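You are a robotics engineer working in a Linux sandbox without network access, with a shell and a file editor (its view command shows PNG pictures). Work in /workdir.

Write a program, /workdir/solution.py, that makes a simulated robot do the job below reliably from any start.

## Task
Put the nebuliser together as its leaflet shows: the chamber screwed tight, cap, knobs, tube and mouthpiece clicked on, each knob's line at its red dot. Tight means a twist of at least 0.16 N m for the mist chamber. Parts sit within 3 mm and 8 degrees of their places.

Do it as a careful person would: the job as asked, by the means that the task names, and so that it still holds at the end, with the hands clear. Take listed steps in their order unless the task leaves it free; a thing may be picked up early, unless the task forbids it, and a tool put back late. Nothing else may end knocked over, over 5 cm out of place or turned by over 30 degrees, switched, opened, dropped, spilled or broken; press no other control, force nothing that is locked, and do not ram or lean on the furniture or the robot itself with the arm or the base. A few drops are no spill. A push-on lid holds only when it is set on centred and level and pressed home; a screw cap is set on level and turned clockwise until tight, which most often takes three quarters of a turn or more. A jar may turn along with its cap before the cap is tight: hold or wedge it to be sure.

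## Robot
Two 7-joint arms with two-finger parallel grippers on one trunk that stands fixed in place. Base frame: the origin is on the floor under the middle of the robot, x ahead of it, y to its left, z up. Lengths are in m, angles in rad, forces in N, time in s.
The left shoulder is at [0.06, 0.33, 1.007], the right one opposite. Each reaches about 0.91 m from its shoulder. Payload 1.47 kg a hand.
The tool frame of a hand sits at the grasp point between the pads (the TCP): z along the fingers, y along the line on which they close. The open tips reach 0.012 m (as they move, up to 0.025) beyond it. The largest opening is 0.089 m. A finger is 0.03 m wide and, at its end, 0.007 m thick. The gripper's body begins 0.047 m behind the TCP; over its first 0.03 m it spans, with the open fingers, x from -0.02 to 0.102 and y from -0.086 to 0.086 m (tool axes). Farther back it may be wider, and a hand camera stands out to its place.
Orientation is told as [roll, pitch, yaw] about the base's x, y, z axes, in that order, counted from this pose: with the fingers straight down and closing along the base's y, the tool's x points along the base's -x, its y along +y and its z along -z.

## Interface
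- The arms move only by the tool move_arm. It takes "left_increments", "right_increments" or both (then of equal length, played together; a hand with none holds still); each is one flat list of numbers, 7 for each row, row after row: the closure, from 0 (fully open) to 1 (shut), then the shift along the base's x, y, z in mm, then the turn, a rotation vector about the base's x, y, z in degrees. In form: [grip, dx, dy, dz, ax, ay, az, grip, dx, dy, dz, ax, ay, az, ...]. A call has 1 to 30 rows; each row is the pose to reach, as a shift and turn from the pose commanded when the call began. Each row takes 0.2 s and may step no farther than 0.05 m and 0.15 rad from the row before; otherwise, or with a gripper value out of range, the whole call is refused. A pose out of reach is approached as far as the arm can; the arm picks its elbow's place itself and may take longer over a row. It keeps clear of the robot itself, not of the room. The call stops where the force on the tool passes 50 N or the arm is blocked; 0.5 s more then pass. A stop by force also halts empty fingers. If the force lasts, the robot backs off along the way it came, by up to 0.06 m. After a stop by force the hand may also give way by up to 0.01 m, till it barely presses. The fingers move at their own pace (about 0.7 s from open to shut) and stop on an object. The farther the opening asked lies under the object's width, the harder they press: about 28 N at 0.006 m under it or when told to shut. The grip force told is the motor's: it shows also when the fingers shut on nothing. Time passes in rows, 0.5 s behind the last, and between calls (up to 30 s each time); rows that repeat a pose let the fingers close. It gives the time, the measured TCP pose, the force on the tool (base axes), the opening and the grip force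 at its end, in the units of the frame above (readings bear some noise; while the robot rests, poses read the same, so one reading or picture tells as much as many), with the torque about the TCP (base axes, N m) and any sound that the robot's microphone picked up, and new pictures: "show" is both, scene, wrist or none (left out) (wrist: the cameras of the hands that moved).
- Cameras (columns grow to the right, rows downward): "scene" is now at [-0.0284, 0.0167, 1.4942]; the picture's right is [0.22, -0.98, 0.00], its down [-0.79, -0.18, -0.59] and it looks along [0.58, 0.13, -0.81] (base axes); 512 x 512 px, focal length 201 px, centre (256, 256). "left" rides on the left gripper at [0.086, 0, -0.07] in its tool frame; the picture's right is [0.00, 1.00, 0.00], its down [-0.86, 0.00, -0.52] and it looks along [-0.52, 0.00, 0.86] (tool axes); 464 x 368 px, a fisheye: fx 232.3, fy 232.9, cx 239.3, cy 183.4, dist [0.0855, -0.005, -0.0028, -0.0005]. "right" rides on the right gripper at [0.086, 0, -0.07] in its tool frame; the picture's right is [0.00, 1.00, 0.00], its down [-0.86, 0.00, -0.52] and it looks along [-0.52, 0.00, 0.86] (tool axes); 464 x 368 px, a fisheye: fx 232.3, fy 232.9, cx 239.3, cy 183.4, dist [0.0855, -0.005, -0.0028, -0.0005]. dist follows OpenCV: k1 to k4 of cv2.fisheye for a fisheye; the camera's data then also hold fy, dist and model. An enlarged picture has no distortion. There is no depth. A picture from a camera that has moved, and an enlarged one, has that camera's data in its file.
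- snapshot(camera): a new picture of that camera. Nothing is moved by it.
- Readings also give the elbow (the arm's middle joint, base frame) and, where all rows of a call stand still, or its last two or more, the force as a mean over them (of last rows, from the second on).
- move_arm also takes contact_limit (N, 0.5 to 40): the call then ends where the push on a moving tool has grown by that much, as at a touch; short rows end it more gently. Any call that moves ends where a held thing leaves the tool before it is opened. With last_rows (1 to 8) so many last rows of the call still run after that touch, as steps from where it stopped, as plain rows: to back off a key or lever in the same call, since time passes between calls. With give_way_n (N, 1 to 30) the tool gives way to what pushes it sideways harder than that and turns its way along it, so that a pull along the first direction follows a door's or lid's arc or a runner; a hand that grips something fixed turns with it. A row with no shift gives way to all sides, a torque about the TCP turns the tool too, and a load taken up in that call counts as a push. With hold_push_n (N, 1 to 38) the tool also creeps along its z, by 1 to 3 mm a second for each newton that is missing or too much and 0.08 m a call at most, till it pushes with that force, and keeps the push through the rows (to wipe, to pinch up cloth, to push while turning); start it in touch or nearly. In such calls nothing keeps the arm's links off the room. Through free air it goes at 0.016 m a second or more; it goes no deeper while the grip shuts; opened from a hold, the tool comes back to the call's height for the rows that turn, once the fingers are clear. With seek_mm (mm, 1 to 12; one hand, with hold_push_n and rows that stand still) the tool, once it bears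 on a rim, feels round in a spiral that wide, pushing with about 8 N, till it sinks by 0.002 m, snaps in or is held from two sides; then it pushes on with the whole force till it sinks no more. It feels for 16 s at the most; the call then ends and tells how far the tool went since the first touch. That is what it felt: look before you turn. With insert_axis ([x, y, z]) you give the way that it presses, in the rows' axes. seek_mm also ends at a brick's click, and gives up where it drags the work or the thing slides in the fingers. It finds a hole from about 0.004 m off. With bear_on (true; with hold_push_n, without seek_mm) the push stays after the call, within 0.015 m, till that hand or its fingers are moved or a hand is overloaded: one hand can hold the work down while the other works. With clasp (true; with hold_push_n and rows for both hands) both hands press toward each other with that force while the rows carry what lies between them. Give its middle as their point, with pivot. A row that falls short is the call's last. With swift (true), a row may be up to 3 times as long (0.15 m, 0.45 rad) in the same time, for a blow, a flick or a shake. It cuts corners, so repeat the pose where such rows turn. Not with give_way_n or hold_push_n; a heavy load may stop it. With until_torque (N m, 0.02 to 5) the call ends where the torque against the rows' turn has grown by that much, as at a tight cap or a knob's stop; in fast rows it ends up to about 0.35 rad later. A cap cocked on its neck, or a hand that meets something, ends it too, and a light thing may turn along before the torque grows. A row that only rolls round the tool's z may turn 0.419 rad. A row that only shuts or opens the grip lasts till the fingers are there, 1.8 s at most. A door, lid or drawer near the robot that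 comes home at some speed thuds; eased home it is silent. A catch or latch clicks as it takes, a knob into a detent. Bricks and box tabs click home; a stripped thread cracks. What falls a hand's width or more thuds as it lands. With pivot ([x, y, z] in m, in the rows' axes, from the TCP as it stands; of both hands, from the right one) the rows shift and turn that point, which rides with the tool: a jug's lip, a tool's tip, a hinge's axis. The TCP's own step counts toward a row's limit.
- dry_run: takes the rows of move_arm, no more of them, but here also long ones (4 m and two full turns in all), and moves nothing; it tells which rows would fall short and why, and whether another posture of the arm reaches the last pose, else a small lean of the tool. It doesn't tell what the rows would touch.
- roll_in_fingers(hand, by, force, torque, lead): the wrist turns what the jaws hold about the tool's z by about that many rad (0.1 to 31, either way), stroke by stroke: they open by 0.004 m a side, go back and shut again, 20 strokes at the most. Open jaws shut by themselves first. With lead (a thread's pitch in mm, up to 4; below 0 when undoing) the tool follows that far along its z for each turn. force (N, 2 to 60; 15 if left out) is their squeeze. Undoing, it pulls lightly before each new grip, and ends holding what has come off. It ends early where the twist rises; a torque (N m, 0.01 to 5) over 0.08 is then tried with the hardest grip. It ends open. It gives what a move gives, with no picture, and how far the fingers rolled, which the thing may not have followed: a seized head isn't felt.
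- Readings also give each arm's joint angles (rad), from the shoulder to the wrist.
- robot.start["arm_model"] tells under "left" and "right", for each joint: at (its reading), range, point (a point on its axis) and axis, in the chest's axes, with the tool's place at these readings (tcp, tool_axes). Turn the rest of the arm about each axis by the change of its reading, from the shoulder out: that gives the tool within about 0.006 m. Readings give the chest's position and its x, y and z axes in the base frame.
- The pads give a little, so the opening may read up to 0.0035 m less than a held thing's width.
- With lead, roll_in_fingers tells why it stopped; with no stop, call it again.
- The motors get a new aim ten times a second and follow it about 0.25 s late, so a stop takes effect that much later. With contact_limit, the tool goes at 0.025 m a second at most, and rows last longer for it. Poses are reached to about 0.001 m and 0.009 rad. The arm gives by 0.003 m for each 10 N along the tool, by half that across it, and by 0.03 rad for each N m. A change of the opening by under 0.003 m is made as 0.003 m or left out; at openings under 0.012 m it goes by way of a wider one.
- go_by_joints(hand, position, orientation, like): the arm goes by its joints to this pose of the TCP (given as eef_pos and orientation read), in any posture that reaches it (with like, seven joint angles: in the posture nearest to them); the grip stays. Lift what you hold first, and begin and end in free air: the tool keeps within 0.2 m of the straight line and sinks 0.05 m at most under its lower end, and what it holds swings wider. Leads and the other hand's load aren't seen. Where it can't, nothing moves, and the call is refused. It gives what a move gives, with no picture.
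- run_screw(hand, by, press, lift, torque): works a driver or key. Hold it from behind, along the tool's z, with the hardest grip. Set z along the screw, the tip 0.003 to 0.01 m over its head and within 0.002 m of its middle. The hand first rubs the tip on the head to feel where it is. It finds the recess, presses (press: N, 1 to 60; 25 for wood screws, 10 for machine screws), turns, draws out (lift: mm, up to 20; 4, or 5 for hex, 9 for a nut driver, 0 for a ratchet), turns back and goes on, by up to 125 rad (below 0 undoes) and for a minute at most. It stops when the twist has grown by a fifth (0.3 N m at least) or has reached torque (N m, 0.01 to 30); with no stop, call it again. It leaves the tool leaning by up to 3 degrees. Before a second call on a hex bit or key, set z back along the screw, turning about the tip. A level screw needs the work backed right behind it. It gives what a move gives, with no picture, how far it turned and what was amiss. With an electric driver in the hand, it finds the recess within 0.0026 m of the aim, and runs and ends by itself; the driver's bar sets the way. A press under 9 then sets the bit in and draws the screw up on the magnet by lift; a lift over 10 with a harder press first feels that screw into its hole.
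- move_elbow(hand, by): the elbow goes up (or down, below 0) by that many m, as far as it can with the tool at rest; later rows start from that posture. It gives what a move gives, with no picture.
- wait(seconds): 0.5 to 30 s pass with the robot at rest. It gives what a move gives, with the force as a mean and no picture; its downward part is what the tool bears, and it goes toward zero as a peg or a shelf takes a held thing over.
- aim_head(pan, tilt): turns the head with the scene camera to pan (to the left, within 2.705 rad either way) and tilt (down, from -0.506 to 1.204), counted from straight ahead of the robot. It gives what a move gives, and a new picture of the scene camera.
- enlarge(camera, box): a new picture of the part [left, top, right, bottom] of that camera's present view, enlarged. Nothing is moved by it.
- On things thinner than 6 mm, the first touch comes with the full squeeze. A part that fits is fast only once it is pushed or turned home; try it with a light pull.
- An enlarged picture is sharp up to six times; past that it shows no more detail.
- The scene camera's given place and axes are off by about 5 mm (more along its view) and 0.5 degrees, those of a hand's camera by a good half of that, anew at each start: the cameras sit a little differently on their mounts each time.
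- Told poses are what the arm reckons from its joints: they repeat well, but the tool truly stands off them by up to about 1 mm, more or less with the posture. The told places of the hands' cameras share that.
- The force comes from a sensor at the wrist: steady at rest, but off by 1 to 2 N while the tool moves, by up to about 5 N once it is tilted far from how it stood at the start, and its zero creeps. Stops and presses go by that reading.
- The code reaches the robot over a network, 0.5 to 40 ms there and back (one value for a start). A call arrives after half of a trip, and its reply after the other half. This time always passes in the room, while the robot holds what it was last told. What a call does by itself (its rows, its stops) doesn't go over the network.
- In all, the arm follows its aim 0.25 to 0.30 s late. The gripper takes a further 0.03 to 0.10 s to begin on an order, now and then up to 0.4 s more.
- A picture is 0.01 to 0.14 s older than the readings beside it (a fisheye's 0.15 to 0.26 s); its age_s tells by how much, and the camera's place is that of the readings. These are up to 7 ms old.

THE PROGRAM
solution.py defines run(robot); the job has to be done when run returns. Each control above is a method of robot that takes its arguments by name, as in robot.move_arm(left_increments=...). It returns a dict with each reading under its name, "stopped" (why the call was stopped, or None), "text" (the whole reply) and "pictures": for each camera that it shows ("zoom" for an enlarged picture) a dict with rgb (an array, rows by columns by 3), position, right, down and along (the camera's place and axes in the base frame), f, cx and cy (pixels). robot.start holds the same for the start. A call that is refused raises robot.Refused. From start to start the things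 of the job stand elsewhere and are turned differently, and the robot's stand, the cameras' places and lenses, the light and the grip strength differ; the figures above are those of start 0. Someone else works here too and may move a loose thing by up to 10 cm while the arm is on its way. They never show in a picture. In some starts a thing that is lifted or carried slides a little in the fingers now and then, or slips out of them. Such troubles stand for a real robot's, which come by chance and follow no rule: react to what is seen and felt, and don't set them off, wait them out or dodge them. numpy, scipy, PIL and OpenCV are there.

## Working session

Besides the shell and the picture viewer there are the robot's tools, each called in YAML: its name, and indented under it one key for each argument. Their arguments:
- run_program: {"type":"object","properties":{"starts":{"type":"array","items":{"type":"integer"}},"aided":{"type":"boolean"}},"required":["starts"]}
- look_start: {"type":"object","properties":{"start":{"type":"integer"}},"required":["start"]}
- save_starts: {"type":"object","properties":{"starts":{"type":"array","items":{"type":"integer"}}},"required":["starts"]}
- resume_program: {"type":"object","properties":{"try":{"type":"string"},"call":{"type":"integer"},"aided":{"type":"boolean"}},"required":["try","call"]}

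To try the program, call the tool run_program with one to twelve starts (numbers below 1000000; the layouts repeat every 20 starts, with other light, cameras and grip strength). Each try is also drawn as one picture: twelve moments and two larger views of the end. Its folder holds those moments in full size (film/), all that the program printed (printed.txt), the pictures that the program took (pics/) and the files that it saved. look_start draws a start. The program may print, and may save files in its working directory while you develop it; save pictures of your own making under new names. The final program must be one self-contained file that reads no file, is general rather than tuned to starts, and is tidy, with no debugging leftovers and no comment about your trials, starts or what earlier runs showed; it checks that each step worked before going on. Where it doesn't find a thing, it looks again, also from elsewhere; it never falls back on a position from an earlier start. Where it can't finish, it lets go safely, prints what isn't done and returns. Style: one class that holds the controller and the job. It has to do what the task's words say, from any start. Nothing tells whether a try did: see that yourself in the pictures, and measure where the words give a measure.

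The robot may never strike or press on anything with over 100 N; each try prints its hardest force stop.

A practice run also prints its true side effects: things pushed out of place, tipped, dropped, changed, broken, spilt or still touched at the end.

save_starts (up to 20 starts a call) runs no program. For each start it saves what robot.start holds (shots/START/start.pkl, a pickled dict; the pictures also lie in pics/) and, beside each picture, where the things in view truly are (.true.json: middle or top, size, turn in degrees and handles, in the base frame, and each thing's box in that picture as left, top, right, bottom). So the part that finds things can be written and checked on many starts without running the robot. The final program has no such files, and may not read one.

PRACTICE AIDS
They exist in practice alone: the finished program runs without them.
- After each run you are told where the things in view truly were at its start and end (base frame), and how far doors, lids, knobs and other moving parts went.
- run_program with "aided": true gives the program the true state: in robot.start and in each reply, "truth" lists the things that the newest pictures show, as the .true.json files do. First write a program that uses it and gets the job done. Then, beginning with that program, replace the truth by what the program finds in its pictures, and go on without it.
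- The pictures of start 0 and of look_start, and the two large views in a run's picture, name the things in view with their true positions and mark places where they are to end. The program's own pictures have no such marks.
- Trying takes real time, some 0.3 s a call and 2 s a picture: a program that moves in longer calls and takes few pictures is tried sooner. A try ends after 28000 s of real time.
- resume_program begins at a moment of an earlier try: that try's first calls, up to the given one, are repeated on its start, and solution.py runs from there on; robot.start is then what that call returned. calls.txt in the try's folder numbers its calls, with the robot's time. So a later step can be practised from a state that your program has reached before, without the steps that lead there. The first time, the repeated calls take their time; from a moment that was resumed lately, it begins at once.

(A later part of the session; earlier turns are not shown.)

```bash
cd /workdir && cat src/b_parts.py && cat src/z_run.py && cat src/z_dev.py && cat build.py ed.py off.py
```

```text
def disc(radius, height, place=None):
    """A flat round mark."""
    return lathe([(radius + 0.1, height), (radius, height), (0, height)], place, marked=(1,), clear=True)


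def oval(along, across=1.0):
    return np.diag([along, across, 1, 1])


def shaft(y):
    return lathe([(0, 52), (3, 52), (3, 61.5), (2.2, 63.3), (0, 63.3)], frame((-26, y, 0)))


def part(name, shape, tint, grip, seat, entry, mate=None, proud=0, rim=0, period=0, screws=False, gripped=None):
    """One part of the leaflet.

    tint: its colour against the board's (red and blue over green, brightness; logarithms)
    grip: the width and height at which it is taken, and how far the fingers squeeze it
    seat: where its foot ends up in the base's frame; it meets its mate at entry above that
    proud: how far above its seat it rests when it is only set on
    rim: the radius at which its top is pressed, for a part that clicks
    gripped: its shape between fingers that close along y, for a soft part
    period: the turn after which it looks the same again, 0 for a round one
    """
    corners = np.vstack([piece.profile for piece in shape if piece.solid.any()])
    return SimpleNamespace(name=name, shape=shape, tint=tint, width=grip[0], pinch=grip[1], squeeze=grip[2],
                           seat=frame(seat), entry=entry, mate=mate, proud=proud, rim=rim, period=period,
                           screws=screws, gripped=gripped or shape,
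                           radius=corners[:, 0].max(), height=corners[:, 1].max())


# Frames of the base and the parts: origin under the middle of the foot, z up, x toward the base's back.
BASE = [
    disc(1.85, 52.2, frame((-8, 64, 0))), disc(1.85, 52.2, frame((-8, 18, 0))), shaft(64), shaft(18),
    lathe([(14.5, 52), (14.5, 60), (11.4, 60), (11.4, 52)], frame((28, 50, 0)), marked=(1, 2)),
    lathe([(26.4, 52), (26.4, 68), (22.4, 68), (22.4, 52)], frame((0, -45, 0)), marked=(2,)),
    disc(7.9, 52.5, frame((28, 50, 0))), disc(11, 52.5, frame((0, -45, 0))),
]
BASE_HALF = np.array([55, 90])
BASE_TOP = 52
BASE_POSTS = [((0, -45, 0), 27, 68), ((28, 50, 0), 15, 60), ((-26, 64, 0), 4, 64), ((-26, 18, 0), 4, 64)]
BOARD_HALF = np.array([160, 310])
FILTER = [(0, 0), (9.3, 0), (11, 1.8), (11, 20), (9.7, 21.3), (0, 21.3)]
KNOB = [lathe([(0, 0), (12, 0), (12, 15.6), (11, 16.6), (0, 16.6)], marked=(3,)),
        lathe([(0, 1), (1.2, 1), (1.2, 11.3), (0, 11.3)], frame((0, 0, 16.9), turn("y", 90)) @ oval(0.2), clear=True)]
PARTS = {item.name: item for item in [
    part("air filter", [lathe(FILTER, marked=(4,))], gripped=[lathe(FILTER, oval(1.03, 0.9), marked=(4,))],
         tint=(0.17, -0.72, 0.75), grip=(22, 11, 3), seat=(28, 50, 52), entry=8, proud=1.5),
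    part("filter cap", [lathe([(0, 0), (18, 0), (18, 23.7), (17, 24.7), (0, 24.7)], marked=(3,))],
         tint=(-0.87, -0.04, 0.18), grip=(36, 10, 9), seat=(28, 50, 52), entry=21.3, proud=2, rim=7),
    part("mist knob", KNOB,
         tint=(-0.48, 0.49, 0.53), grip=(24, 6, 9), seat=(-26, 64, 52), entry=11.5, proud=2, rim=7, period=360),
    part("timer knob", KNOB,
         tint=(0.05, -0.03, 0.42), grip=(24, 6, 9), seat=(-26, 18, 52), entry=11.5, proud=2, rim=7, period=360),
    part("cup holder ring", [lathe([(18.4, 5), (18.4, 0), (20.5, 0), (22, 1.5), (22, 5), (25.8, 5), (25.8, 14.7),
                                    (18.4, 14.7), (18.4, 5)], marked=(7,))],
         tint=(0.76, -0.74, 0.5), grip=(51.6, 8.5, 4), seat=(0, -45, 63), entry=5),
    part("medicine cup", [lathe([(0, 0), (16.2, 0), (18, 2), (18, 22.3), (23, 22.3), (23, 31), (15, 31), (15, 3),
                                 (3, 3), (3, 24.8), (2, 26.8), (0, 26.8)], marked=(6, 10))],
         tint=(0.07, -0.08, 0.7), grip=(46, 25, 4), seat=(0, -45, 55.6), entry=22.3, mate="cup holder ring"),
    part("green baffle", [lathe([(0, 0), (6.6, 0), (6.6, 31.2), (13.5, 31.2), (13.5, 40.5), (5.7, 43.7), (0, 44)])],
         tint=(-0.53, -0.51, 0.17), grip=(27, 28, 4), seat=(0, -45, 58.6), entry=28, mate="medicine cup"),
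    part("mist chamber", [lathe([(0, 0), (30.2, 0), (30.2, 14), (30, 14.3), (30, 58.1), (26.9, 62.3), (9, 62.3),
                                 (9, 78.5), (8, 80), (6, 80), (0, 80)], marked=(2, 9))],
         tint=(-0.08, 0.05, 0.65), grip=(60, 35, 10), seat=(0, -45, 52), entry=51, mate="cup holder ring",
         proud=8, screws=True),
    part("ribbed tube", [lathe([(0, 0), (12.5, 0), (12.5, 47.6), (9, 47.6), (9, 61), (7.3, 62.7), (6, 62.7),
                                (0, 62.7)], marked=(6,))],
         tint=(-0.23, 0.14, 0.3), grip=(25, 28, 9), seat=(0, -45, 114.3), entry=17.7, mate="mist chamber",
         proud=2, rim=7),
    part("mouthpiece", [lathe([(0, 0), (12.6, 0), (12.6, 16), (11.2, 22), (0, 22)]),
                        lathe([(0, 22), (11.1, 22), (13.1, 28), (14, 47), (12.6, 48.7), (0, 48.7)], oval(0.55)),
                        disc(11, 48.9, oval(0.42))],
         tint=(0.05, -0.06, 0.7), grip=(25.2, 6, 9), seat=(0, -45, 161.9), entry=15, mate="ribbed tube",
         proud=2, rim=10, period=180),
]}


def run(robot):
    Assembler(robot).run()

import pickle, time, traceback, base64, zlib
np.set_printoptions(precision=2, suppress=True, linewidth=200)
D = None
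def fmt(p): return '%s yaw %.1f sl %.1f' % (np.round(p[:3, 3], 2), heading(p), slant(p))
def log(*a):
    with open('log.txt', 'a') as f: print(*a, file=f)
_fit = fit_pose
def fit_pose(views, shape, guess, slack, covers=(), **k):
    pose, share = _fit(views, shape, guess, slack, covers, **k)
    who = traceback.extract_stack()[-2].name
    names = ['nebuliser base'] if shape is BASE or shape[0] is BASE[0] else [n for n, p in PARTS.items() if p.shape is shape or p.gripped is shape]
    name = min(names, key=lambda n: np.linalg.norm(np.array(D.T[n]['centre']) * 1000 - pose[:3, 3]) if n in D.T else 0) if names else '?'
    t = D.T.get(name)
    log('   fit', D.n, who, name, '%.2f' % share, fmt(pose), 'step', step_between(guess, pose) * [1, 1, 1, 57, 57, 57], t and ('TRUE', t['centre'][:2], t['foot_top_z'][0], t['yaw'] + 90, t['tilt']))
    v = views[-1]; im = cv2.resize(v.rgb.astype(np.uint8), None, fx=2, fy=2)
    for u in [u for u in outline(v, shape, pose, 1.5, covers)[1] if sample(v.open, u[None])[0]]: cv2.circle(im, tuple(np.rint((u * 2 + .5) * 8).astype(int)), 10, (255, 0, 255), -1, cv2.LINE_AA, 3)
    cv2.imwrite('d%04d_%s.jpg' % (D.n, who), cv2.resize(im, None, fx=.5, fy=.5, interpolation=cv2.INTER_AREA)[:, :, ::-1])
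    return pose, share
class Dev(Assembler):
    n = 0
    def call(s, control, **a):
        r = Assembler.call(s, control, **a); s.n += 1
        for x in r.get('truth') or []: s.T[x['name']] = x
        who = '/'.join(f.name for f in traceback.extract_stack()[-5:-1] if f.name not in ('run', 'move', 'fit'))
        if 'left_eef_pos' in r:
            extra = {k: v for k, v in r.items() if not k.startswith(('left_', 'right_', 'chest', 'head', 'stopped')) and 'allow' not in k and k not in ('t', 'text', 'pictures', 'truth')}
            log(s.n, 't%.0f' % r['t'], who, s.hand[0], fmt(s.tool()), 'L', s.load()[[0, 1, 2, 5]], 'w %.1f %.0f' % (s.reading('grip_width') * 1000, s.reading('finger_force')), (r['stopped'] or '')[:150], extra or '')
        elif control == 'enlarge':
            p = dict(r['pictures']['zoom']); p['rgb'] = cv2.imencode('.png', p['rgb'])[1]
            pickle.dump(dict(pic=p, who=who, T=s.T, state=s.dump()), open('v%04d.pkl' % s.n, 'wb'))
        if s.held and r.get('truth') is not None and s.held.name in s.T:
            t = s.T[s.held.name]; log('      held', s.n, 't%.1f' % s.state['t'], 'off', np.round(np.array(t['centre']) * 1000 - carry(s.tool() @ s.hold, [0, 0, s.held.height / 2]), 1) if s.hold is not None else '', 'tilt', t['tilt'], 'yaw', t['yaw'] + 90, 'seen' if s.held.name in [x['name'] for x in r['truth']] else 'stale')
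        return r
    def dump(s):
        d = {k: v for k, v in vars(s).items() if k not in ('robot', 'lenses', 'T', 'state', 'n')}
        d['fitted'] = [i.name for i in s.fitted]; d['held'] = s.held and s.held.name
        d['state'] = {k: v for k, v in s.state.items() if k.startswith(('left_', 'right_'))}
        return d
    def fit(s, item):
        log('=====', item.name, 'after call', s.n); pickle.dump(s.dump(), open('s%04d.pkl' % s.n, 'wb'))
        try: return Assembler.fit(s, item)
        except Trouble as e: log('!!!!! TROUBLE', e); raise
    def survey(s, *a, **k):
        f = Assembler.survey(s, *a, **k); log('   survey', {n: np.round(p[:2, 3]).tolist() + [round(slant(p))] for n, p in f.items()}); return f
def run(robot):
    global D
    D = s = Dev(robot); s.T = {}
    for s.hand in SIDES:
        picture = robot.start['pictures'].get(s.hand) or s.call('snapshot', camera=s.hand)['pictures'][s.hand]
        s.lenses[s.hand] = (np.linalg.inv(s.tool()) @ make_view(picture, np.eye(4)).told, picture)
    if RESUME:
        d = pickle.loads(zlib.decompress(base64.b64decode(RESUME))); d.pop('state'); s.n += d.pop('at')
        vars(s).update(d); s.fitted = [PARTS[n] for n in s.fitted]; s.held = s.held and PARTS[s.held]
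    try: (globals().get('experiment') or Dev.run)(s)
    finally: print('END t', s.state['t'], 'calls', s.n, 'fitted', len(s.fitted))
import sys,pickle,zlib,base64,re
src=''.join(open('src/'+f).read() for f in('a_geo.py','b_parts.py','c_job.py'))
if 'final' in sys.argv: src+=open('src/z_run.py').read()
else:
    R=None
    for a in sys.argv[1:]:
        if a.endswith('.pkl'):
            d=pickle.load(open(a,'rb')); d=d['state'] if 'pic' in d else d
            d['at']=int(a[-8:-4]); R=base64.b64encode(zlib.compress(pickle.dumps(d)))
    src+='\nRESUME=%r\n'%R+open('src/z_dev.py').read()+''.join(open(a).read() for a in sys.argv[1:] if a.endswith('.py'))
open('solution.py','w').write(src); compile(src,'solution.py','exec')
def sub(f,*pairs):
    s=open(f).read()
    for a,b in zip(pairs[::2],pairs[1::2]):
        assert s.count(a)==1,(s.count(a),a)
        s=s.replace(a,b)
    open(f,'w').write(s)
def method(f,name,new,indent='    '):
    import re
    s=open(f).read()
    m=re.search(r'^%sdef %s\(.*?(?=^%s(def |# |class )|^[A-Za-z#]|\Z)'%(indent,name,indent),s,re.S|re.M)
    tail=re.search(r'\n*\Z',m.group(0)).group(0)
    open(f,'w').write(s[:m.start()]+(new.strip('\n')+tail if new else '')+s[m.end():])
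A,B,C,Z='src/a_geo.py','src/b_parts.py','src/c_job.py','src/z_dev.py'
exec(''.join(open('src/'+f).read() for f in('a_geo.py','b_parts.py','c_job.py')))
import pickle,glob,time
from v2 import tile
np.set_printoptions(precision=2,suppress=True,linewidth=190)
def load(f):
    d=pickle.load(open(f,'rb')); p=d['pic']; p['rgb']=cv2.imdecode(p['rgb'],1)
    s=Assembler.__new__(Assembler); vars(s).update(d['state']); s.fitted=[PARTS[n] for n in s.fitted]; s.held=s.held and PARTS[s.held]
    cam=min(SIDES,key=lambda h:np.linalg.norm(carry(s.tool(h),[86,0,-70])-np.array(p['position'])*1000))
    s.view=make_view(p,s.mounts[cam],s.tool(),s.reading('grip_width')*1000); s.who=d['who']; s.T=d['T']; s.cam=cam; s.f=f; s.pic=p
    return s
def true(s,n):
    t=s.T[n]; return frame([t['centre'][0]*1000,t['centre'][1]*1000,t['foot_top_z'][0]*1000],turn('z',t['yaw']+90))
def draw(v,items,size=300,covers=()):
    im=cv2.resize(v.rgb.astype(np.uint8),None,fx=2,fy=2)
    for S,pose in items:
        for u in outline(v,S,pose,1.5,covers)[1]: cv2.circle(im,tuple(np.rint((u*2+.5)*8).astype(int)),14,(255,0,255),-1,cv2.LINE_AA,3)
    return cv2.resize(im,(size,size),interpolation=cv2.INTER_AREA)
```

```bash
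cd /workdir && sed -n 1,420p src/c_job.py
```

```text
SIDES = {"left": 1, "right": -1}
OTHER = {"left": "right", "right": "left"}
FULL_OPENING = 89
EASY_STRETCH = 610
TIGHT = 0.4


class Trouble(Exception):
    """A step that did not work."""


class Assembler:
    """Drives the robot, one hand at a time, through the leaflet's steps."""

    def __init__(self, robot):
        self.robot = robot
        self.state = robot.start
        self.hand = "right"
        self.openings = dict.fromkeys(SIDES, FULL_OPENING)
        self.mounts = {camera: np.eye(4) for camera in SIDES}
        self.lenses = {}
        self.base = None
        self.board = None
        self.loose = {}
        self.fitted = []
        self.held = None
        self.hold = None
        self.zero = np.zeros(6)
        self.clicked = False

    # Readings

    def call(self, control, **arguments):
        reply = getattr(self.robot, control)(**arguments)
        if "left_eef_pos" in reply:
            self.state = reply
        self.clicked = self.clicked or any(sound in str(reply.get("heard")) for sound in ("snap", "click"))
        return reply

    def reading(self, name, hand=None):
        return np.array(self.state[f"{hand or self.hand}_{name}"], float)

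    def tool(self, hand=None):
        axes = Rotation.from_euler("xyz", self.reading("orientation", hand)).as_matrix() @ np.diag([-1.0, 1, -1])
        return frame(self.reading("eef_pos", hand) * 1000, axes)

    def shoulder(self, hand=None):
        return np.array([60, 330 * SIDES[hand or self.hand], 1007])

    def load(self):
        """Force and torque on the tool since it was last tared."""
        return np.r_[self.reading("force"), self.reading("ft_torque")] - self.zero

    def tare(self):
        self.zero = self.zero + self.load()

    def twist(self, centre):
        """The torque that resists a clockwise turn about the vertical through the centre."""
        load = self.load()
        return load[5] + np.cross((self.tool()[:3, 3] - centre) / 1000, load[:3])[2]

    # Motion

    def move(self, *poses, opening=None, pace=35, rest=0, **options):
        """Go through the poses in straight lines, then stand for some rows."""
        if opening is not None:
            self.openings[self.hand] = min(opening, FULL_OPENING)
        path = [self.tool()]
        for pose in poses or path[:1]:
            path += way_between(path[-1], pose, pace)
        path += path[-1:] * rest
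        for first in range(0, len(path) - 1, 30):
            rows = []
            for pose in path[first + 1:first + 31]:
                step = step_between(path[first], pose)
                rows += [1 - self.openings[self.hand] / FULL_OPENING, *step[:3], *np.degrees(step[3:])]
            reply = self.call("move_arm", **{f"{self.hand}_increments": [float(v) for v in rows]}, **options)
            if self.held and self.reading("finger_force") < 1:
                lost, self.held = self.held, None
                raise Trouble(f"the {lost.name} is not in the fingers")
            if reply["stopped"]:
                break
        return reply

    def settle(self, pose, within=0.4):
        """Correct the tool's place until the fingertips are where the pose has them."""
        for _ in range(4):
            error = carry(pose, [0, 0, 30]) - carry(self.tool(), [0, 0, 30])
            if np.linalg.norm(error * [1, 1, 0.3]) < within:
                return
            self.move(frame(0.8 * error) @ self.tool(), rest=1)
        if np.linalg.norm(error) > 3:
            raise Trouble(f"the {self.hand} hand does not get to its place")

    def travel(self, goal, opening=None):
        """Go to the goal high enough for the hand and its load to clear everything on the way."""
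        start = self.tool()
        if len(way_between(start, goal, 3)) == 1 and opening in (None, self.openings[self.hand]):
            return
        points = hand_points(max(self.openings[self.hand], opening or 0))
        if self.held:
            points = np.vstack([points, carry(self.hold, grid(self.held.radius, self.held.radius / 2))])
        for level in np.arange(min(start[2, 3], goal[2, 3]), max(start[2, 3], goal[2, 3]) + 250, 10):
            first, second = (raised(pose, max(level - pose[2, 3], 0)) for pose in (start, goal))
            if self.clearance(np.vstack([carry(pose, points) for pose in [first] + way_between(first, second, 10)])) > 12:
                break
        self.move(first, first, second, second, goal, opening=opening, rest=3)

    def park(self):
        self.travel(self.rest_pose(), FULL_OPENING)

    def rest_pose(self):
        return leaning(np.array([550, 380 * SIDES[self.hand], 960]), 0, 20, FULL_OPENING)

    def use(self, hand):
        """Change the working hand, with the other one out of its way."""
        if hand != self.hand:
            self.park()
            self.hand = hand
            self.park()

    def watch(self, site, bearing):
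        """Bring the idle hand to where its camera sees, from the side, what the other holds at the site."""
        self.hand = OTHER[self.hand]
        bearing += 90 * SIDES[self.hand]
        self.travel(leaning(site + turn("z", bearing) @ [190, 0, 70], bearing, -22, FULL_OPENING))
        self.hand = OTHER[self.hand]

    def bear(self, push):
        """Bring the downward push to about this many newtons, with little push to the side.

        The arm sags outward as it is loaded, so the step that makes up for that goes inward too.
        """
        force = self.load()[:3]
        outward = unit((self.tool()[:3, 3] - self.shoulder()) * [1, 1, 0])
        more = push - force[2]
        step = np.r_[0.15 * force * [1, 1, 0] - more * (UP + 0.32 * outward), 0.0018 * more * np.cross(UP, outward)]
        return self.move(nudged(self.tool(), step), pace=3, rest=2)

    def unload(self):
        for _ in range(5):
            if self.load()[2] < 1.5:
                return
            self.bear(max(0, self.load()[2] - 20))

    # What is where

    def seat(self, item):
        return self.base @ item.seat

    def things(self):
        """The parts that lie about or are fitted, with their poses."""
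        return ([(PARTS[name], pose) for name, pose in self.loose.items()]
                + [(item, self.seat(item)) for item in self.fitted])

    def covers(self, but=None):
        """The shapes and poses of all that may hide something from a camera."""
        in_hand = [(self.held, self.tool() @ self.hold)] if self.held else []
        return [(item.shape, pose) for item, pose in self.things() + in_hand if item is not but]

    def clearance(self, points, but=None):
        """How near the points come to the base, the parts and the leaflet behind the board."""
        local = carry(np.linalg.inv(self.base), points)
        gaps = [np.maximum((abs(local[:, :2]) - BASE_HALF).max(axis=1), local[:, 2] - BASE_TOP),
                BOARD_HALF[0] + 55 - carry(np.linalg.inv(self.board), points)[:, 0]]
        posts = [(self.base @ frame(place), radius, height) for place, radius, height in BASE_POSTS]
        posts += [(pose, item.radius, item.height) for item, pose in self.things() if item is not but]
        for pose, radius, height in posts:
            x, y, z = carry(np.linalg.inv(pose), points).T
            gaps.append(np.maximum(np.hypot(x, y) - radius, abs(z - height / 2) - height / 2))
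        return np.min(gaps)

    # Seeing

    def look(self, point, radius, hand=None):
        """An enlarged view of the surroundings of a point from a hand's camera."""
        hand = hand or self.hand
        place, lens = self.lenses[hand]
        local = carry(np.linalg.inv(self.tool(hand) @ place), point)
        matrix = np.array([[lens["f"], 0, lens["cx"]], [0, lens["fy"], lens["cy"]], [0, 0, 1]])
        pixel = cv2.fisheye.distortPoints((local[:2] / local[2]).reshape(1, 1, 2), matrix, np.array(lens["dist"]))
        size = int(np.clip(2 * radius * lens["f"] / np.linalg.norm(local), 78, 330))
        corner = np.clip(pixel[0, 0] - size / 2, 0, np.array(lens["rgb"].shape[1::-1]) - size).astype(int)
        reply = self.call("enlarge", camera=hand, box=[*corner.tolist(), *(corner + size).tolist()])
        return make_view(reply["pictures"]["zoom"], self.mounts[hand], self.tool(), self.reading("grip_width") * 1000)

    def look_at(self, item, pose, margin=15, hand=None):
        return self.look(carry(pose, [0, 0, 0.6 * item.height]), max(item.radius, item.height / 3) + margin, hand)

    def look_at_base(self, margin=0):
        return self.look(carry(self.base, [0, 0, BASE_TOP]), BASE_HALF[1] + margin)

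    def spot_base(self):
        """Find the base from the head: a bright box on a dark ground with the right fittings on top."""
        inner = grid(1, 1 / 3) * [45, 80, 0]
        outer = inner[(abs(inner[:, :2]) > [44, 79]).any(axis=1)] * [2.4, 1.35, 0]
        places = grid(350, 10) + [700, 0, 784]
        for pan, tilt in ((0, 0.8), (0.3, 0.7), (-0.3, 0.9)):
            wide = make_view(self.call("aim_head", pan=pan, tilt=tilt)["pictures"]["scene"], np.eye(4))
            light = np.log(wide.rgb.min(axis=2) + 8)
            boxes = []
            for angle in range(-90, 90, 10):
                box, ground = (sample(light, project(wide, places[:, None] + points @ turn("z", angle).T))
                               for points in (inner, outer))
                contrast = box.mean(axis=1) - ground.mean(axis=1) - box.std(axis=1)
                boxes.append((contrast.max(), angle, contrast.argmax()))
            _, angle, index = max(boxes)
            corner = np.clip(project(wide, places[index]) - 43, 0, len(light) - 86).astype(int)
            reply = self.call("enlarge", camera="scene", box=[*corner.tolist(), *(corner + 86).tolist()])
            guesses = [frame(places[index] - 34 * UP, turn("z", angle + flip + change))
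                       for flip in (0, 180) for change in range(-10, 11, 2)]
            self.base, score = best_pose(make_view(reply["pictures"]["zoom"], np.eye(4)), BASE, guesses, grid(36, 1.5))
            if score > 0.3:
                if self.board is None:
                    self.board = self.base @ frame((-10, 0, 0))
                return
        raise Trouble("the base is not to be seen")

    def match_base(self, view, reach, slack):
        """The base's pose in a view, if it is within reach of where it is thought to be."""
        pose = self.base
        ray = unit(carry(pose, [0, 0, BASE_TOP]) - view.pose[:3, 3])
        depths = np.linspace(-1.5, 1.5, 7) * slack[2] if slack[2] else [0]
        for shifts, step in ((grid(reach, 1.2), reach / 16), (np.vstack([grid(3, 0.75) + d * ray for d in depths]), 0.7)):
            guesses = [pose @ frame(axes=turn("z", step * k)) for k in range(-2, 3)]
            pose, _ = best_pose(view, BASE, guesses, shifts, self.covers())
        pose, share = fit_pose([view], BASE, pose, slack, self.covers())
        if share < 0.5:
            raise Trouble("the base is not where it was")
        return pose

    def calibrate(self):
        """From views of the base from several sides, find its pose and how the camera sits on the hand."""
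        marks = np.array([(-8, 64, 52), (-8, 18, 52), (28, 50, 56), (0, -45, 52), (0, -45, 68)], float)
        sights = []
        for bearing, tilt, back in ((10, 20, 70), (-30, 38, 40), (-30, 10, 100), (-70, 25, 60)):
            bearing *= SIDES[self.hand]
            point = carry(self.base, [0, 0, 110]) + turn("z", bearing) @ [-back, 0, 0]
            self.move(leaning(point, bearing, tilt, FULL_OPENING), rest=3)
            view = self.look_at_base(10)
            pose = self.match_base(view, 28, [3, 3, 5, 0.01, 0.01, 0.03])
            sights.append((view, project(view, carry(pose, marks))))
        slack = np.array([30, 30, 3, 0.002, 0.002, 0.2, 2.5, 2.5, 2.5, 0.005, 0.005, 0.005])

        def misfit(amounts):
            base, mount = nudged(self.base, (amounts * slack)[:6]), nudged(np.eye(4), (amounts * slack)[6:])
            errors = [project(view, carry(base, marks), view.told @ mount) - seen for view, seen in sights]
            return np.r_[amounts, np.ravel(errors) / 0.7]

        result = least_squares(misfit, np.zeros(12))
        if np.std(result.fun) > 2:
            raise Trouble("the views of the base do not agree")
        self.base = nudged(self.base, (result.x * slack)[:6] * [1, 1, 1, 0, 0, 1])
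        self.mounts[self.hand] = nudged(np.eye(4), (result.x * slack)[6:])

    def sightings(self, view, item, places, ground):
        """Scores and poses for the part standing upright at those of the places that have its colour."""
        paint = likeness(view, ground, item.tint)
        scale = view.f / np.linalg.norm(places.mean(axis=0) - view.pose[:3, 3])
        soft = cv2.GaussianBlur(paint, (0, 0), 0.6 * item.radius * scale)
        pixels = np.clip(project(view, places + UP * item.height / 2), 0, np.array(soft.shape[::-1]) - 1).astype(int)
        places = places[soft[pixels[:, 1], pixels[:, 0]] > 0.15]
        cells = np.rint(places / 60)
        for cell in np.unique(cells, axis=0):
            near = places[(cells == cell).all(axis=1)]
            guess = frame(near.mean(axis=0), self.base[:3, :3])
            pose, _ = best_pose(view, item.shape, [guess], near - guess[:3, 3], paint=paint)
            pose, score = best_pose(view, item.shape, [pose], grid(4, 0.7), paint=paint)
            if score > 0.3:
                yield score, item, pose

    def survey(self, middle):
        """Look over the board around a point and note where the loose parts stand."""
        self.travel(leaning(middle + [-70, 0, 190], 0, 25, FULL_OPENING), FULL_OPENING)
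        view = self.look(middle, 250)
        places = grid(BOARD_HALF.max(), 2)
        places = carry(self.board, places[(abs(places[:, :2]) < BOARD_HALF).all(axis=1)])
        places = places[(abs(carry(np.linalg.inv(self.base), places)[:, :2]) > BASE_HALF + 5).any(axis=1)]
        pixels = project(view, places)
        places = places[((pixels > 15) & (pixels < np.array(view.rgb.shape[1::-1]) - 15)).all(axis=1)]
        ground = np.median(sample(view.rgb, project(view, places[::20])), axis=0)
        sightings = [sighting for item in list(PARTS.values())[len(self.fitted):]
                     for sighting in self.sightings(view, item, places, ground)]
        found = {}
        for _, item, pose in sorted(sightings, key=lambda sighting: -sighting[0]):
            if item.name not in found and all(apart(pose, other) > item.radius + PARTS[name].radius - 3
                                              for name, other in found.items()):
                found[item.name] = pose
        self.loose.update(found)
        return found

    def find(self, item):
        """Search for a loose part, first where it was last seen."""
        middles = [carry(self.board, [x, y, 0]) for x, y in ((0, 160), (0, -160), (-90, 0), (90, 0))]
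        if item.name in self.loose:
            last = self.loose.pop(item.name)[:3, 3]
            middles = [last] + sorted(middles, key=lambda middle: np.linalg.norm(middle - last))
        for middle in middles:
            self.use("left" if middle[1] > 0 else "right")
            if item.name in self.survey(middle):
                return self.measure(item) if item.period else self.loose[item.name]
        raise Trouble(f"the {item.name} is not to be seen")

    def measure(self, item):
        """Take a close look at a loose part and note its exact pose."""
        pose = self.loose[item.name]
        view = self.look_at(item, pose)
        pose, _ = best_pose(view, item.shape, [pose], grid(8, 1))
        if item.period:
            guesses = [pose @ frame(axes=turn("z", angle)) for angle in range(0, item.period, 6)]
            pose, _ = best_pose(view, item.shape, guesses, grid(1, 0.5))
        pose, share = fit_pose([view], item.shape, pose, [3, 3, 0, 0, 0, 0.2 * bool(item.period)])
        if share < 0.35:
            raise Trouble(f"the {item.name} is not where it was")
        self.loose[item.name] = pose
        return pose

    def seen_in_hand(self, view, guess):
        """The held part's pose in the tool frame, given its height and lean."""
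        item = self.held
        pose, _ = best_pose(view, item.gripped, [guess], grid(2.5, 0.5))
        pose, share = fit_pose([view], item.gripped, pose, [1, 1, 0, 0, 0, 0.1 * bool(item.period)])
        return np.linalg.inv(self.tool()) @ (pose if share > 0.35 else guess)

    def seen_from_side(self, view, item, guess, reach):
        """The part's pose in a view from the idle hand, which tells its height and its lean well."""
        ray = unit((guess[:3, 3] - view.pose[:3, 3]) * [1, 1, 0])
        covers = self.covers(item) + [(BASE, self.base)]
        pose, _ = best_pose(view, item.shape, [guess], grid(reach, 0.5, np.cross(ray, UP), UP), covers)
        slack = np.zeros((6, 3))
        slack[:3, 0], slack[:3, 1], slack[3:, 2] = np.cross(ray, UP), UP, 0.03 * self.tool()[:3, 1]
        return fit_pose([view], item.shape, pose, slack, covers, windows=(0.8, 0.6, 0.5, 0.4))

    def check_hold(self):
        """See whether the held part has slid or turned in the fingers, and note how it sits now."""
        item, tool = self.held, self.tool()
        pose = tool @ self.hold
        own, side = self.look_at(item, pose), self.look_at(item, pose, 25, OTHER[self.hand])
        shifts = grid(12, 0.5, turn("z", heading(tool))[:, 0], UP)
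        angles = np.linspace(-0.45, 0.45, 19)
        guesses = [tipped(pose, carry(pose, [0, 0, item.pinch + 4]), angle * tool[:3, 1]) for angle in angles]
        leeway = np.ones((7, 15))
        scores = np.array([match(own, item.gripped, guess, shifts)
                           + cv2.dilate(match(side, item.gripped, guess, shifts).reshape(49, 49), leeway).ravel()
                           for guess in guesses])
        distances = np.linalg.norm(shifts, axis=1)
        scores -= 0.01 * distances + 0.3 * abs(angles)[:, None]
        angle, shift = np.unravel_index(scores.argmax(), scores.shape)
        slid = scores.max() > scores[len(angles) // 2, distances < 1.2].max() + 0.08
        guess = frame(shifts[shift]) @ guesses[angle] if slid else pose
        seen, share = self.seen_from_side(side, item, guess, 4)
        step = step_between(guess, seen)
        if share > 0.5 and (slid or np.linalg.norm(step[3:]) > 0.04 or abs(step[2]) > 2.5):
            guess = raised(tipped(guess, carry(guess, [0, 0, 0.7 * item.height]), step[3:]), step[2])
        self.hold = self.seen_in_hand(own, guess)

    def find_seat(self, item):
        """Look at the base, and at the part that takes this one, for the exact seat."""
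        self.base = self.match_base(self.look_at_base(), 4, [2, 2, 0, 0, 0, 0.02])
        if not item.mate:
            return self.seat(item)
        mate = PARTS[item.mate]
        view = self.look_at(mate, self.seat(mate))
        pose, share = fit_pose([view], mate.shape, self.seat(mate), [2, 2, 0, 0, 0, 0], self.covers(mate))
        if share < 0.5:
            raise Trouble(f"the {mate.name} is not in its place")
        return frame(pose[:3, 3] - self.seat(mate)[:3, 3]) @ self.seat(item)

    # The job

    def awkwardness(self, hand, tool, points, item):
        """How bad a tool pose is for the arm's reach and for the room around the hand."""
        way = tool[:3, 3] - self.shoulder(hand)
        aside = abs(wrapped(heading(tool) - np.degrees(np.arctan2(way[1], way[0]))))
        return (max(0, stretch(self.shoulder(hand), tool) - EASY_STRETCH) / 2 + (aside / 40) ** 2
                + max(0, 6 - self.clearance(carry(tool, points), item)) ** 2 / 2)

    def choose_grasp(self, item, pose, hands):
        """The hand and tool pose that suit both taking the part and setting it on."""
        choices = []
        wide, narrow = hand_points(item.width + 24), hand_points(item.width + 12)
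        spin = wrapped(heading(self.base) - heading(pose), item.period) if item.period else 0
        for bearing in range(-70, 71, 10):
            off_axis = abs(wrapped(bearing - heading(pose), 180))
            for tilt in (20, 27, 34):
                take = leaning(carry(pose, [0, 0, item.pinch]), bearing, tilt, item.width)
                put = leaning(carry(self.seat(item), [0, 0, item.pinch]), bearing + spin, tilt, item.width)
                for hand in hands:
                    cost = (self.awkwardness(hand, take, wide, item) + self.awkwardness(hand, put, narrow, item)
                            + tilt / 10 + (item.period == 180) * max(0, 38 - off_axis) + (hand != self.hand))
                    choices.append((cost, hand, take))
        return min(choices, key=lambda choice: choice[0])[1:]

    def pick(self, item):
        """Take a loose part and lift it."""
        hand, take = self.choose_grasp(item, self.find(item), SIDES)
        self.use(hand)
        self.watch(carry(self.seat(item), [0, 0, item.entry]), -25 * SIDES[hand])
        above = item.height - item.pinch + 20
        self.travel(raised(take, above), item.width + 24)
        pose = self.measure(item)
        _, take = self.choose_grasp(item, pose, [hand])
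        self.move(raised(take, above - 8), rest=1)
        if self.move(take, contact_limit=5, rest=1)["stopped"]:
            raise Trouble(f"the fingers met something at the {item.name}")
        self.settle(take, 0.6)
        self.grip(item)
        if not item.period:
            pose = swung(pose, pose[:3, 3], heading(take) - heading(pose))
        self.hold = self.seen_in_hand(self.look_at(item, pose), pose)
        del self.loose[item.name]
        self.move(raised(self.tool(), 20), pace=6)

    def grip(self, item):
        for _ in range(3):
            if not self.move(opening=item.width - item.squeeze, rest=2)["stopped"]:
                break
        if self.reading("finger_force") < 1:
            raise Trouble(f"the {item.name} is not in the fingers")
        self.held = item
```

```bash
cd /workdir && sed -n 420,900p src/c_job.py
```

```text
        self.held = item

    def gap(self, seat):
        """How high the held part is above the seat."""
        return (self.tool() @ self.hold)[2, 3] - seat[2, 3]

    def lower(self, seat, goal):
        """Lower the held part toward the tool's goal, easing it over edges; tells whether it got to the seat."""
        self.tare()
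        for _ in range(4):
            self.move(raised(self.tool(), goal[2, 3] - self.tool()[2, 3]), pace=2, contact_limit=3)
            stall = self.gap(seat)
            if stall < self.held.proud + 2.5:
                return True
            for push in (4, 7) if self.held.gripped is self.held.shape else ():
                self.bear(push)
                if self.gap(seat) < stall - 1.2:
                    break
            else:
                break
        self.unload()
        return False

    def set_on(self, item):
        """Carry the held part to its seat and lower it until it rests there; returns the seat."""
        def put(height):
            turned = heading(self.tool() @ self.hold) - heading(seat)
            spin = turned - wrapped(turned, item.period) if item.period else turned
            return raised(seat, height) @ frame(axes=turn("z", spin)) @ np.linalg.inv(self.hold)

        seat = self.seat(item)
        above = put(item.entry + 22)
        self.travel(frame(turn("z", heading(above)) @ [-30 - item.radius, 0, 0]) @ above)
        seat = self.find_seat(item)
        self.move(put(item.entry + 22), put(item.entry + 8), rest=3)
        for aside in ((0, 0), (-1.3, 0), (1.3, 0), (0, 1.3), (0, -1.3)):
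            self.check_hold()
            shift = frame(turn("z", heading(self.tool())) @ [*aside, 0])
            self.move(shift @ put(item.entry + 3), rest=1)
            self.settle(shift @ put(item.entry + 3))
            if self.lower(seat, put(-3)):
                return seat
            self.move(raised(self.tool(), item.entry + 8 - self.gap(seat)), pace=6, rest=3)
        raise Trouble(f"the {item.name} does not go on")

    def release(self, lift):
        item, self.held = self.held, None
        self.move(opening=item.width + 12, rest=1)
        self.move(raised(self.tool(), lift), pace=15, rest=3)

    def press_home(self, item, seat):
        """Press on the part's top with the fingertips, harder and harder, until it clicks."""
        opening = 2 * item.rim - 7
        touch = leaning(carry(seat, [0, 0, item.height]), heading(self.tool()), 25, opening) @ frame((5.5, 0, 0))
        self.move(raised(touch, 20), raised(touch, 9), opening=opening, rest=4)
        self.settle(raised(touch, 9), 0.8)
        self.tare()
        self.move(raised(touch, -4), pace=2, contact_limit=3)
        for _ in range(16):
            if self.clicked or self.load()[2] > 41 or self.tool()[2, 3] < touch[2, 3] - 5:
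                break
            self.bear(self.load()[2] + 5)
        self.unload()
        self.move(raised(self.tool(), 12), pace=12)
        self.move(raised(touch, 25), opening=item.width + 30, rest=3)
        if not self.clicked:
            raise Trouble(f"the {item.name} does not click")

    def screw_tight(self, item, seat):
        """Turn the held chamber clockwise, stroke by stroke, until it is tight."""
        centre = seat[:3, 3]
        first = 40 - 30 * SIDES[self.hand]
        for stroke in range(16):
            self.bear(6 if stroke < 2 else 3)
            angles = np.arange(5, heading(self.tool()) - first + 81, 5)
            reply = self.move(*[swung(self.tool(), centre, -angle) for angle in angles], until_torque=0.16)
            if reply["stopped"] or self.twist(centre) > 0.2:
                while self.twist(centre) < TIGHT and heading(self.tool()) > first - 88:
                    self.move(swung(self.tool(), centre, -2 if self.twist(centre) < 0.35 else -1), rest=2)
            if self.twist(centre) >= TIGHT:
                self.move(swung(self.tool(), centre, 1.8 * self.twist(centre)), rest=1)
                self.unload()
                return
            self.unload()
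            self.held = None
            self.move(opening=item.width + 12)
            point = centre + UP * (item.pinch + 3)
            way = [leaning(point, bearing, 27, item.width) for bearing in np.linspace(heading(self.tool()), first, 14)]
            self.move(*way, rest=1)
            self.settle(way[-1], 0.6)
            self.tare()
            self.grip(item)
        raise Trouble(f"the {item.name} does not get tight")

    def inspect(self, item, gap):
        """Check from above and from the side that the part sits in its place, at most gap too high."""
        seat = self.seat(item)
        side, clear = self.seen_from_side(self.look_at(item, seat, 25, OTHER[self.hand]), item, seat, 8)
        slack = [1, 1, 0, 0, 0, 0.1 * bool(item.period)]
        pose, share = fit_pose([self.look_at(item, seat)], item.shape, seat, slack, self.covers(item))
        turned = wrapped(heading(pose) - heading(seat))
        if share < 0.3 or apart(pose, seat) > 3 or abs(turned) > 6 or clear > 0.5 and side[2, 3] > seat[2, 3] + gap:
            raise Trouble(f"the {item.name} does not sit right")

    def fit(self, item):
        self.pick(item)
        self.clicked = False
        seat = self.set_on(item)
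        if item.screws:
            self.screw_tight(item, seat)
        self.release(item.height - item.pinch + 30)
        if item.rim:
            self.press_home(item, seat)
        self.inspect(item, 3)
        self.fitted.append(item)

    def prepare(self):
        for self.hand in SIDES:
            pose = self.rest_pose()
            angles = Rotation.from_matrix(pose[:3, :3] @ np.diag([-1.0, 1, -1])).as_euler("xyz")
            self.call("go_by_joints", hand=self.hand, position=(pose[:3, 3] / 1000).tolist(),
                      orientation=angles.tolist(), like=[0, 0, 0, 2.0, 0, 0.8, 0])
        self.spot_base()
        for hand in SIDES:
            self.use(hand)
            self.calibrate()
            self.board = self.base @ frame((-10, 0, 0))
            self.survey(carry(self.board, [0, 160 * SIDES[hand], 0]))

    def run(self):
        if self.base is None:
            self.prepare()
        for item in list(PARTS.values())[len(self.fitted):]:
            for _ in range(3):
                try:
                    self.fit(item)
                    break
                except Trouble as trouble:
                    print(trouble)
                    if self.held or not ("not where it was" in str(trouble) or "fingers" in str(trouble)):
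                        return
            else:
                return
        self.park()
```

View /workdir/start0/pics/000_scene.png

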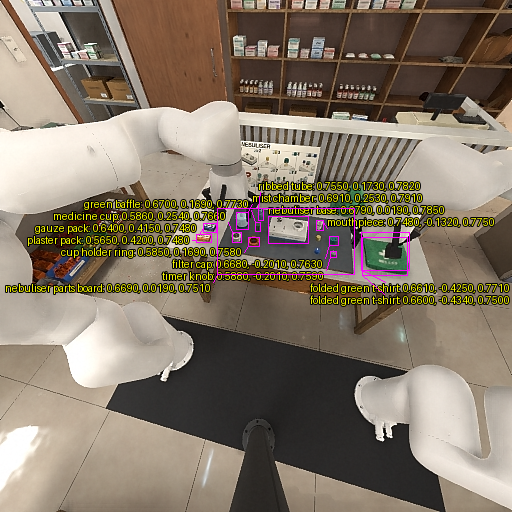

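```bash
cd /workdir && ls runs | tail -30; cat sm.py held.py mont.py; ls runs/015_start2 | head -30; grep -n "=====" runs/015_start2/log.txt
```

```text
010_start16
010_start19
010_start3
010_start5
011_start0
011_start1
011_start2
011_start3
011_start5
011_start6
012_start0
012_start1
012_start10
012_start2
012_start3
012_start4
012_start6
012_start7
012_start8
012_start9
013_start2
014_start0
015_start1
015_start2
015_start3
015_start4
015_start6
015_start7
015_start8
015_start9
import sys,re,glob
for f in sorted(glob.glob('runs/%s*/log.txt'%sys.argv[1]),key=lambda f:int(re.search(r'start(\d+)',f)[1])):
    L=open(f).read(); out=[]
    for blk in L.split('===== ')[1:]:
        out.append('%s:%d/%d'%(blk.split(' after')[0].split()[-1][:4],blk.count('check_hold/')+len(re.findall(r'fit \d+ seen_in_hand',blk))-1,blk.count('lower/bear'))+('' if 'snap' not in blk else '@'+re.findall(r"L \[(.*?)\].*snap",blk)[0].split()[2].split('.')[0])+('!' if 'TROUBLE' in blk else ''))
    print(f.split('/')[1][4:],' '.join(out))
import sys,re,glob
for f in sorted(glob.glob('runs/%s*/log.txt'%sys.argv[1])):
    out=[];last=None
    for l in open(f):
        if l.startswith('====='): out.append('|'+l.split()[-4]); last=None
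        m=re.match(r'\s+held (\d+) t(\S+) off \[(.*)\] tilt (\d+) yaw (\S+) seen',l)
        if m:
            o=[float(x) for x in m[3].split()]+[int(m[4])]
            if last is None: last=o if max(map(abs,o))<2.5 else [0]*4
            if max(abs(a-b) for a,b in zip(o,last))>2.1: out.append('%s:%s'%(m[1],[round(x) for x in o])); last=o
    print(f.split('/')[1],' '.join(out)[:int(sys.argv[2]) if len(sys.argv)>2 else 400])
import sys,glob
from PIL import Image, ImageDraw
def mont(files,cols=3,out='m.png',rot=True,scale=1):
    ims=[Image.open(f).convert('RGB') for f in files]
    if rot: ims=[i.rotate(180) if i.size!=(512,512) else i for i in ims]
    ims=[i.resize((int(i.width*scale),int(i.height*scale)),Image.LANCZOS) for i in ims]
    w=max(i.width for i in ims);h=max(i.height for i in ims)
    M=Image.new('RGB',(w*cols,h*((len(ims)+cols-1)//cols)))
    for k,i in enumerate(ims):
        ImageDraw.Draw(i).text((2,2),files[k].split('/')[-1],fill=(255,255,0))
        M.paste(i,(w*(k%cols),h*(k//cols)))
    M.save(out)
if __name__=='__main__':
    mont(sys.argv[3:],int(sys.argv[1]),scale=float(sys.argv[2]))
calls.txt
d0006_match_base.jpg
d0008_match_base.jpg
d0010_match_base.jpg
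d0012_match_base.jpg
d0017_match_base.jpg
d0019_match_base.jpg
d0021_match_base.jpg
d0023_match_base.jpg
d0030_measure.jpg
d0034_seen_in_hand.jpg
d0037_match_base.jpg
d0040_seen_from_side.jpg
d0040_seen_in_hand.jpg
d0049_seen_from_side.jpg
d0050_inspect.jpg
d0055_measure.jpg
d0061_seen_in_hand.jpg
d0064_match_base.jpg
d0067_seen_from_side.jpg
d0067_seen_in_hand.jpg
d0088_seen_from_side.jpg
d0089_inspect.jpg
d0092_measure.jpg
d0095_measure.jpg
d0099_seen_in_hand.jpg
d0108_measure.jpg
d0111_measure.jpg
d0115_seen_in_hand.jpg
d0118_match_base.jpg
25:===== air filter after call 25
64:===== filter cap after call 50
117:===== mist knob after call 89
132:===== mist knob after call 100
180:===== timer knob after call 138
234:===== cup holder ring after call 178
267:===== medicine cup after call 201
301:===== green baffle after call 224
342:===== mist chamber after call 250
488:===== ribbed tube after call 346
532:===== mouthpiece after call 379
```

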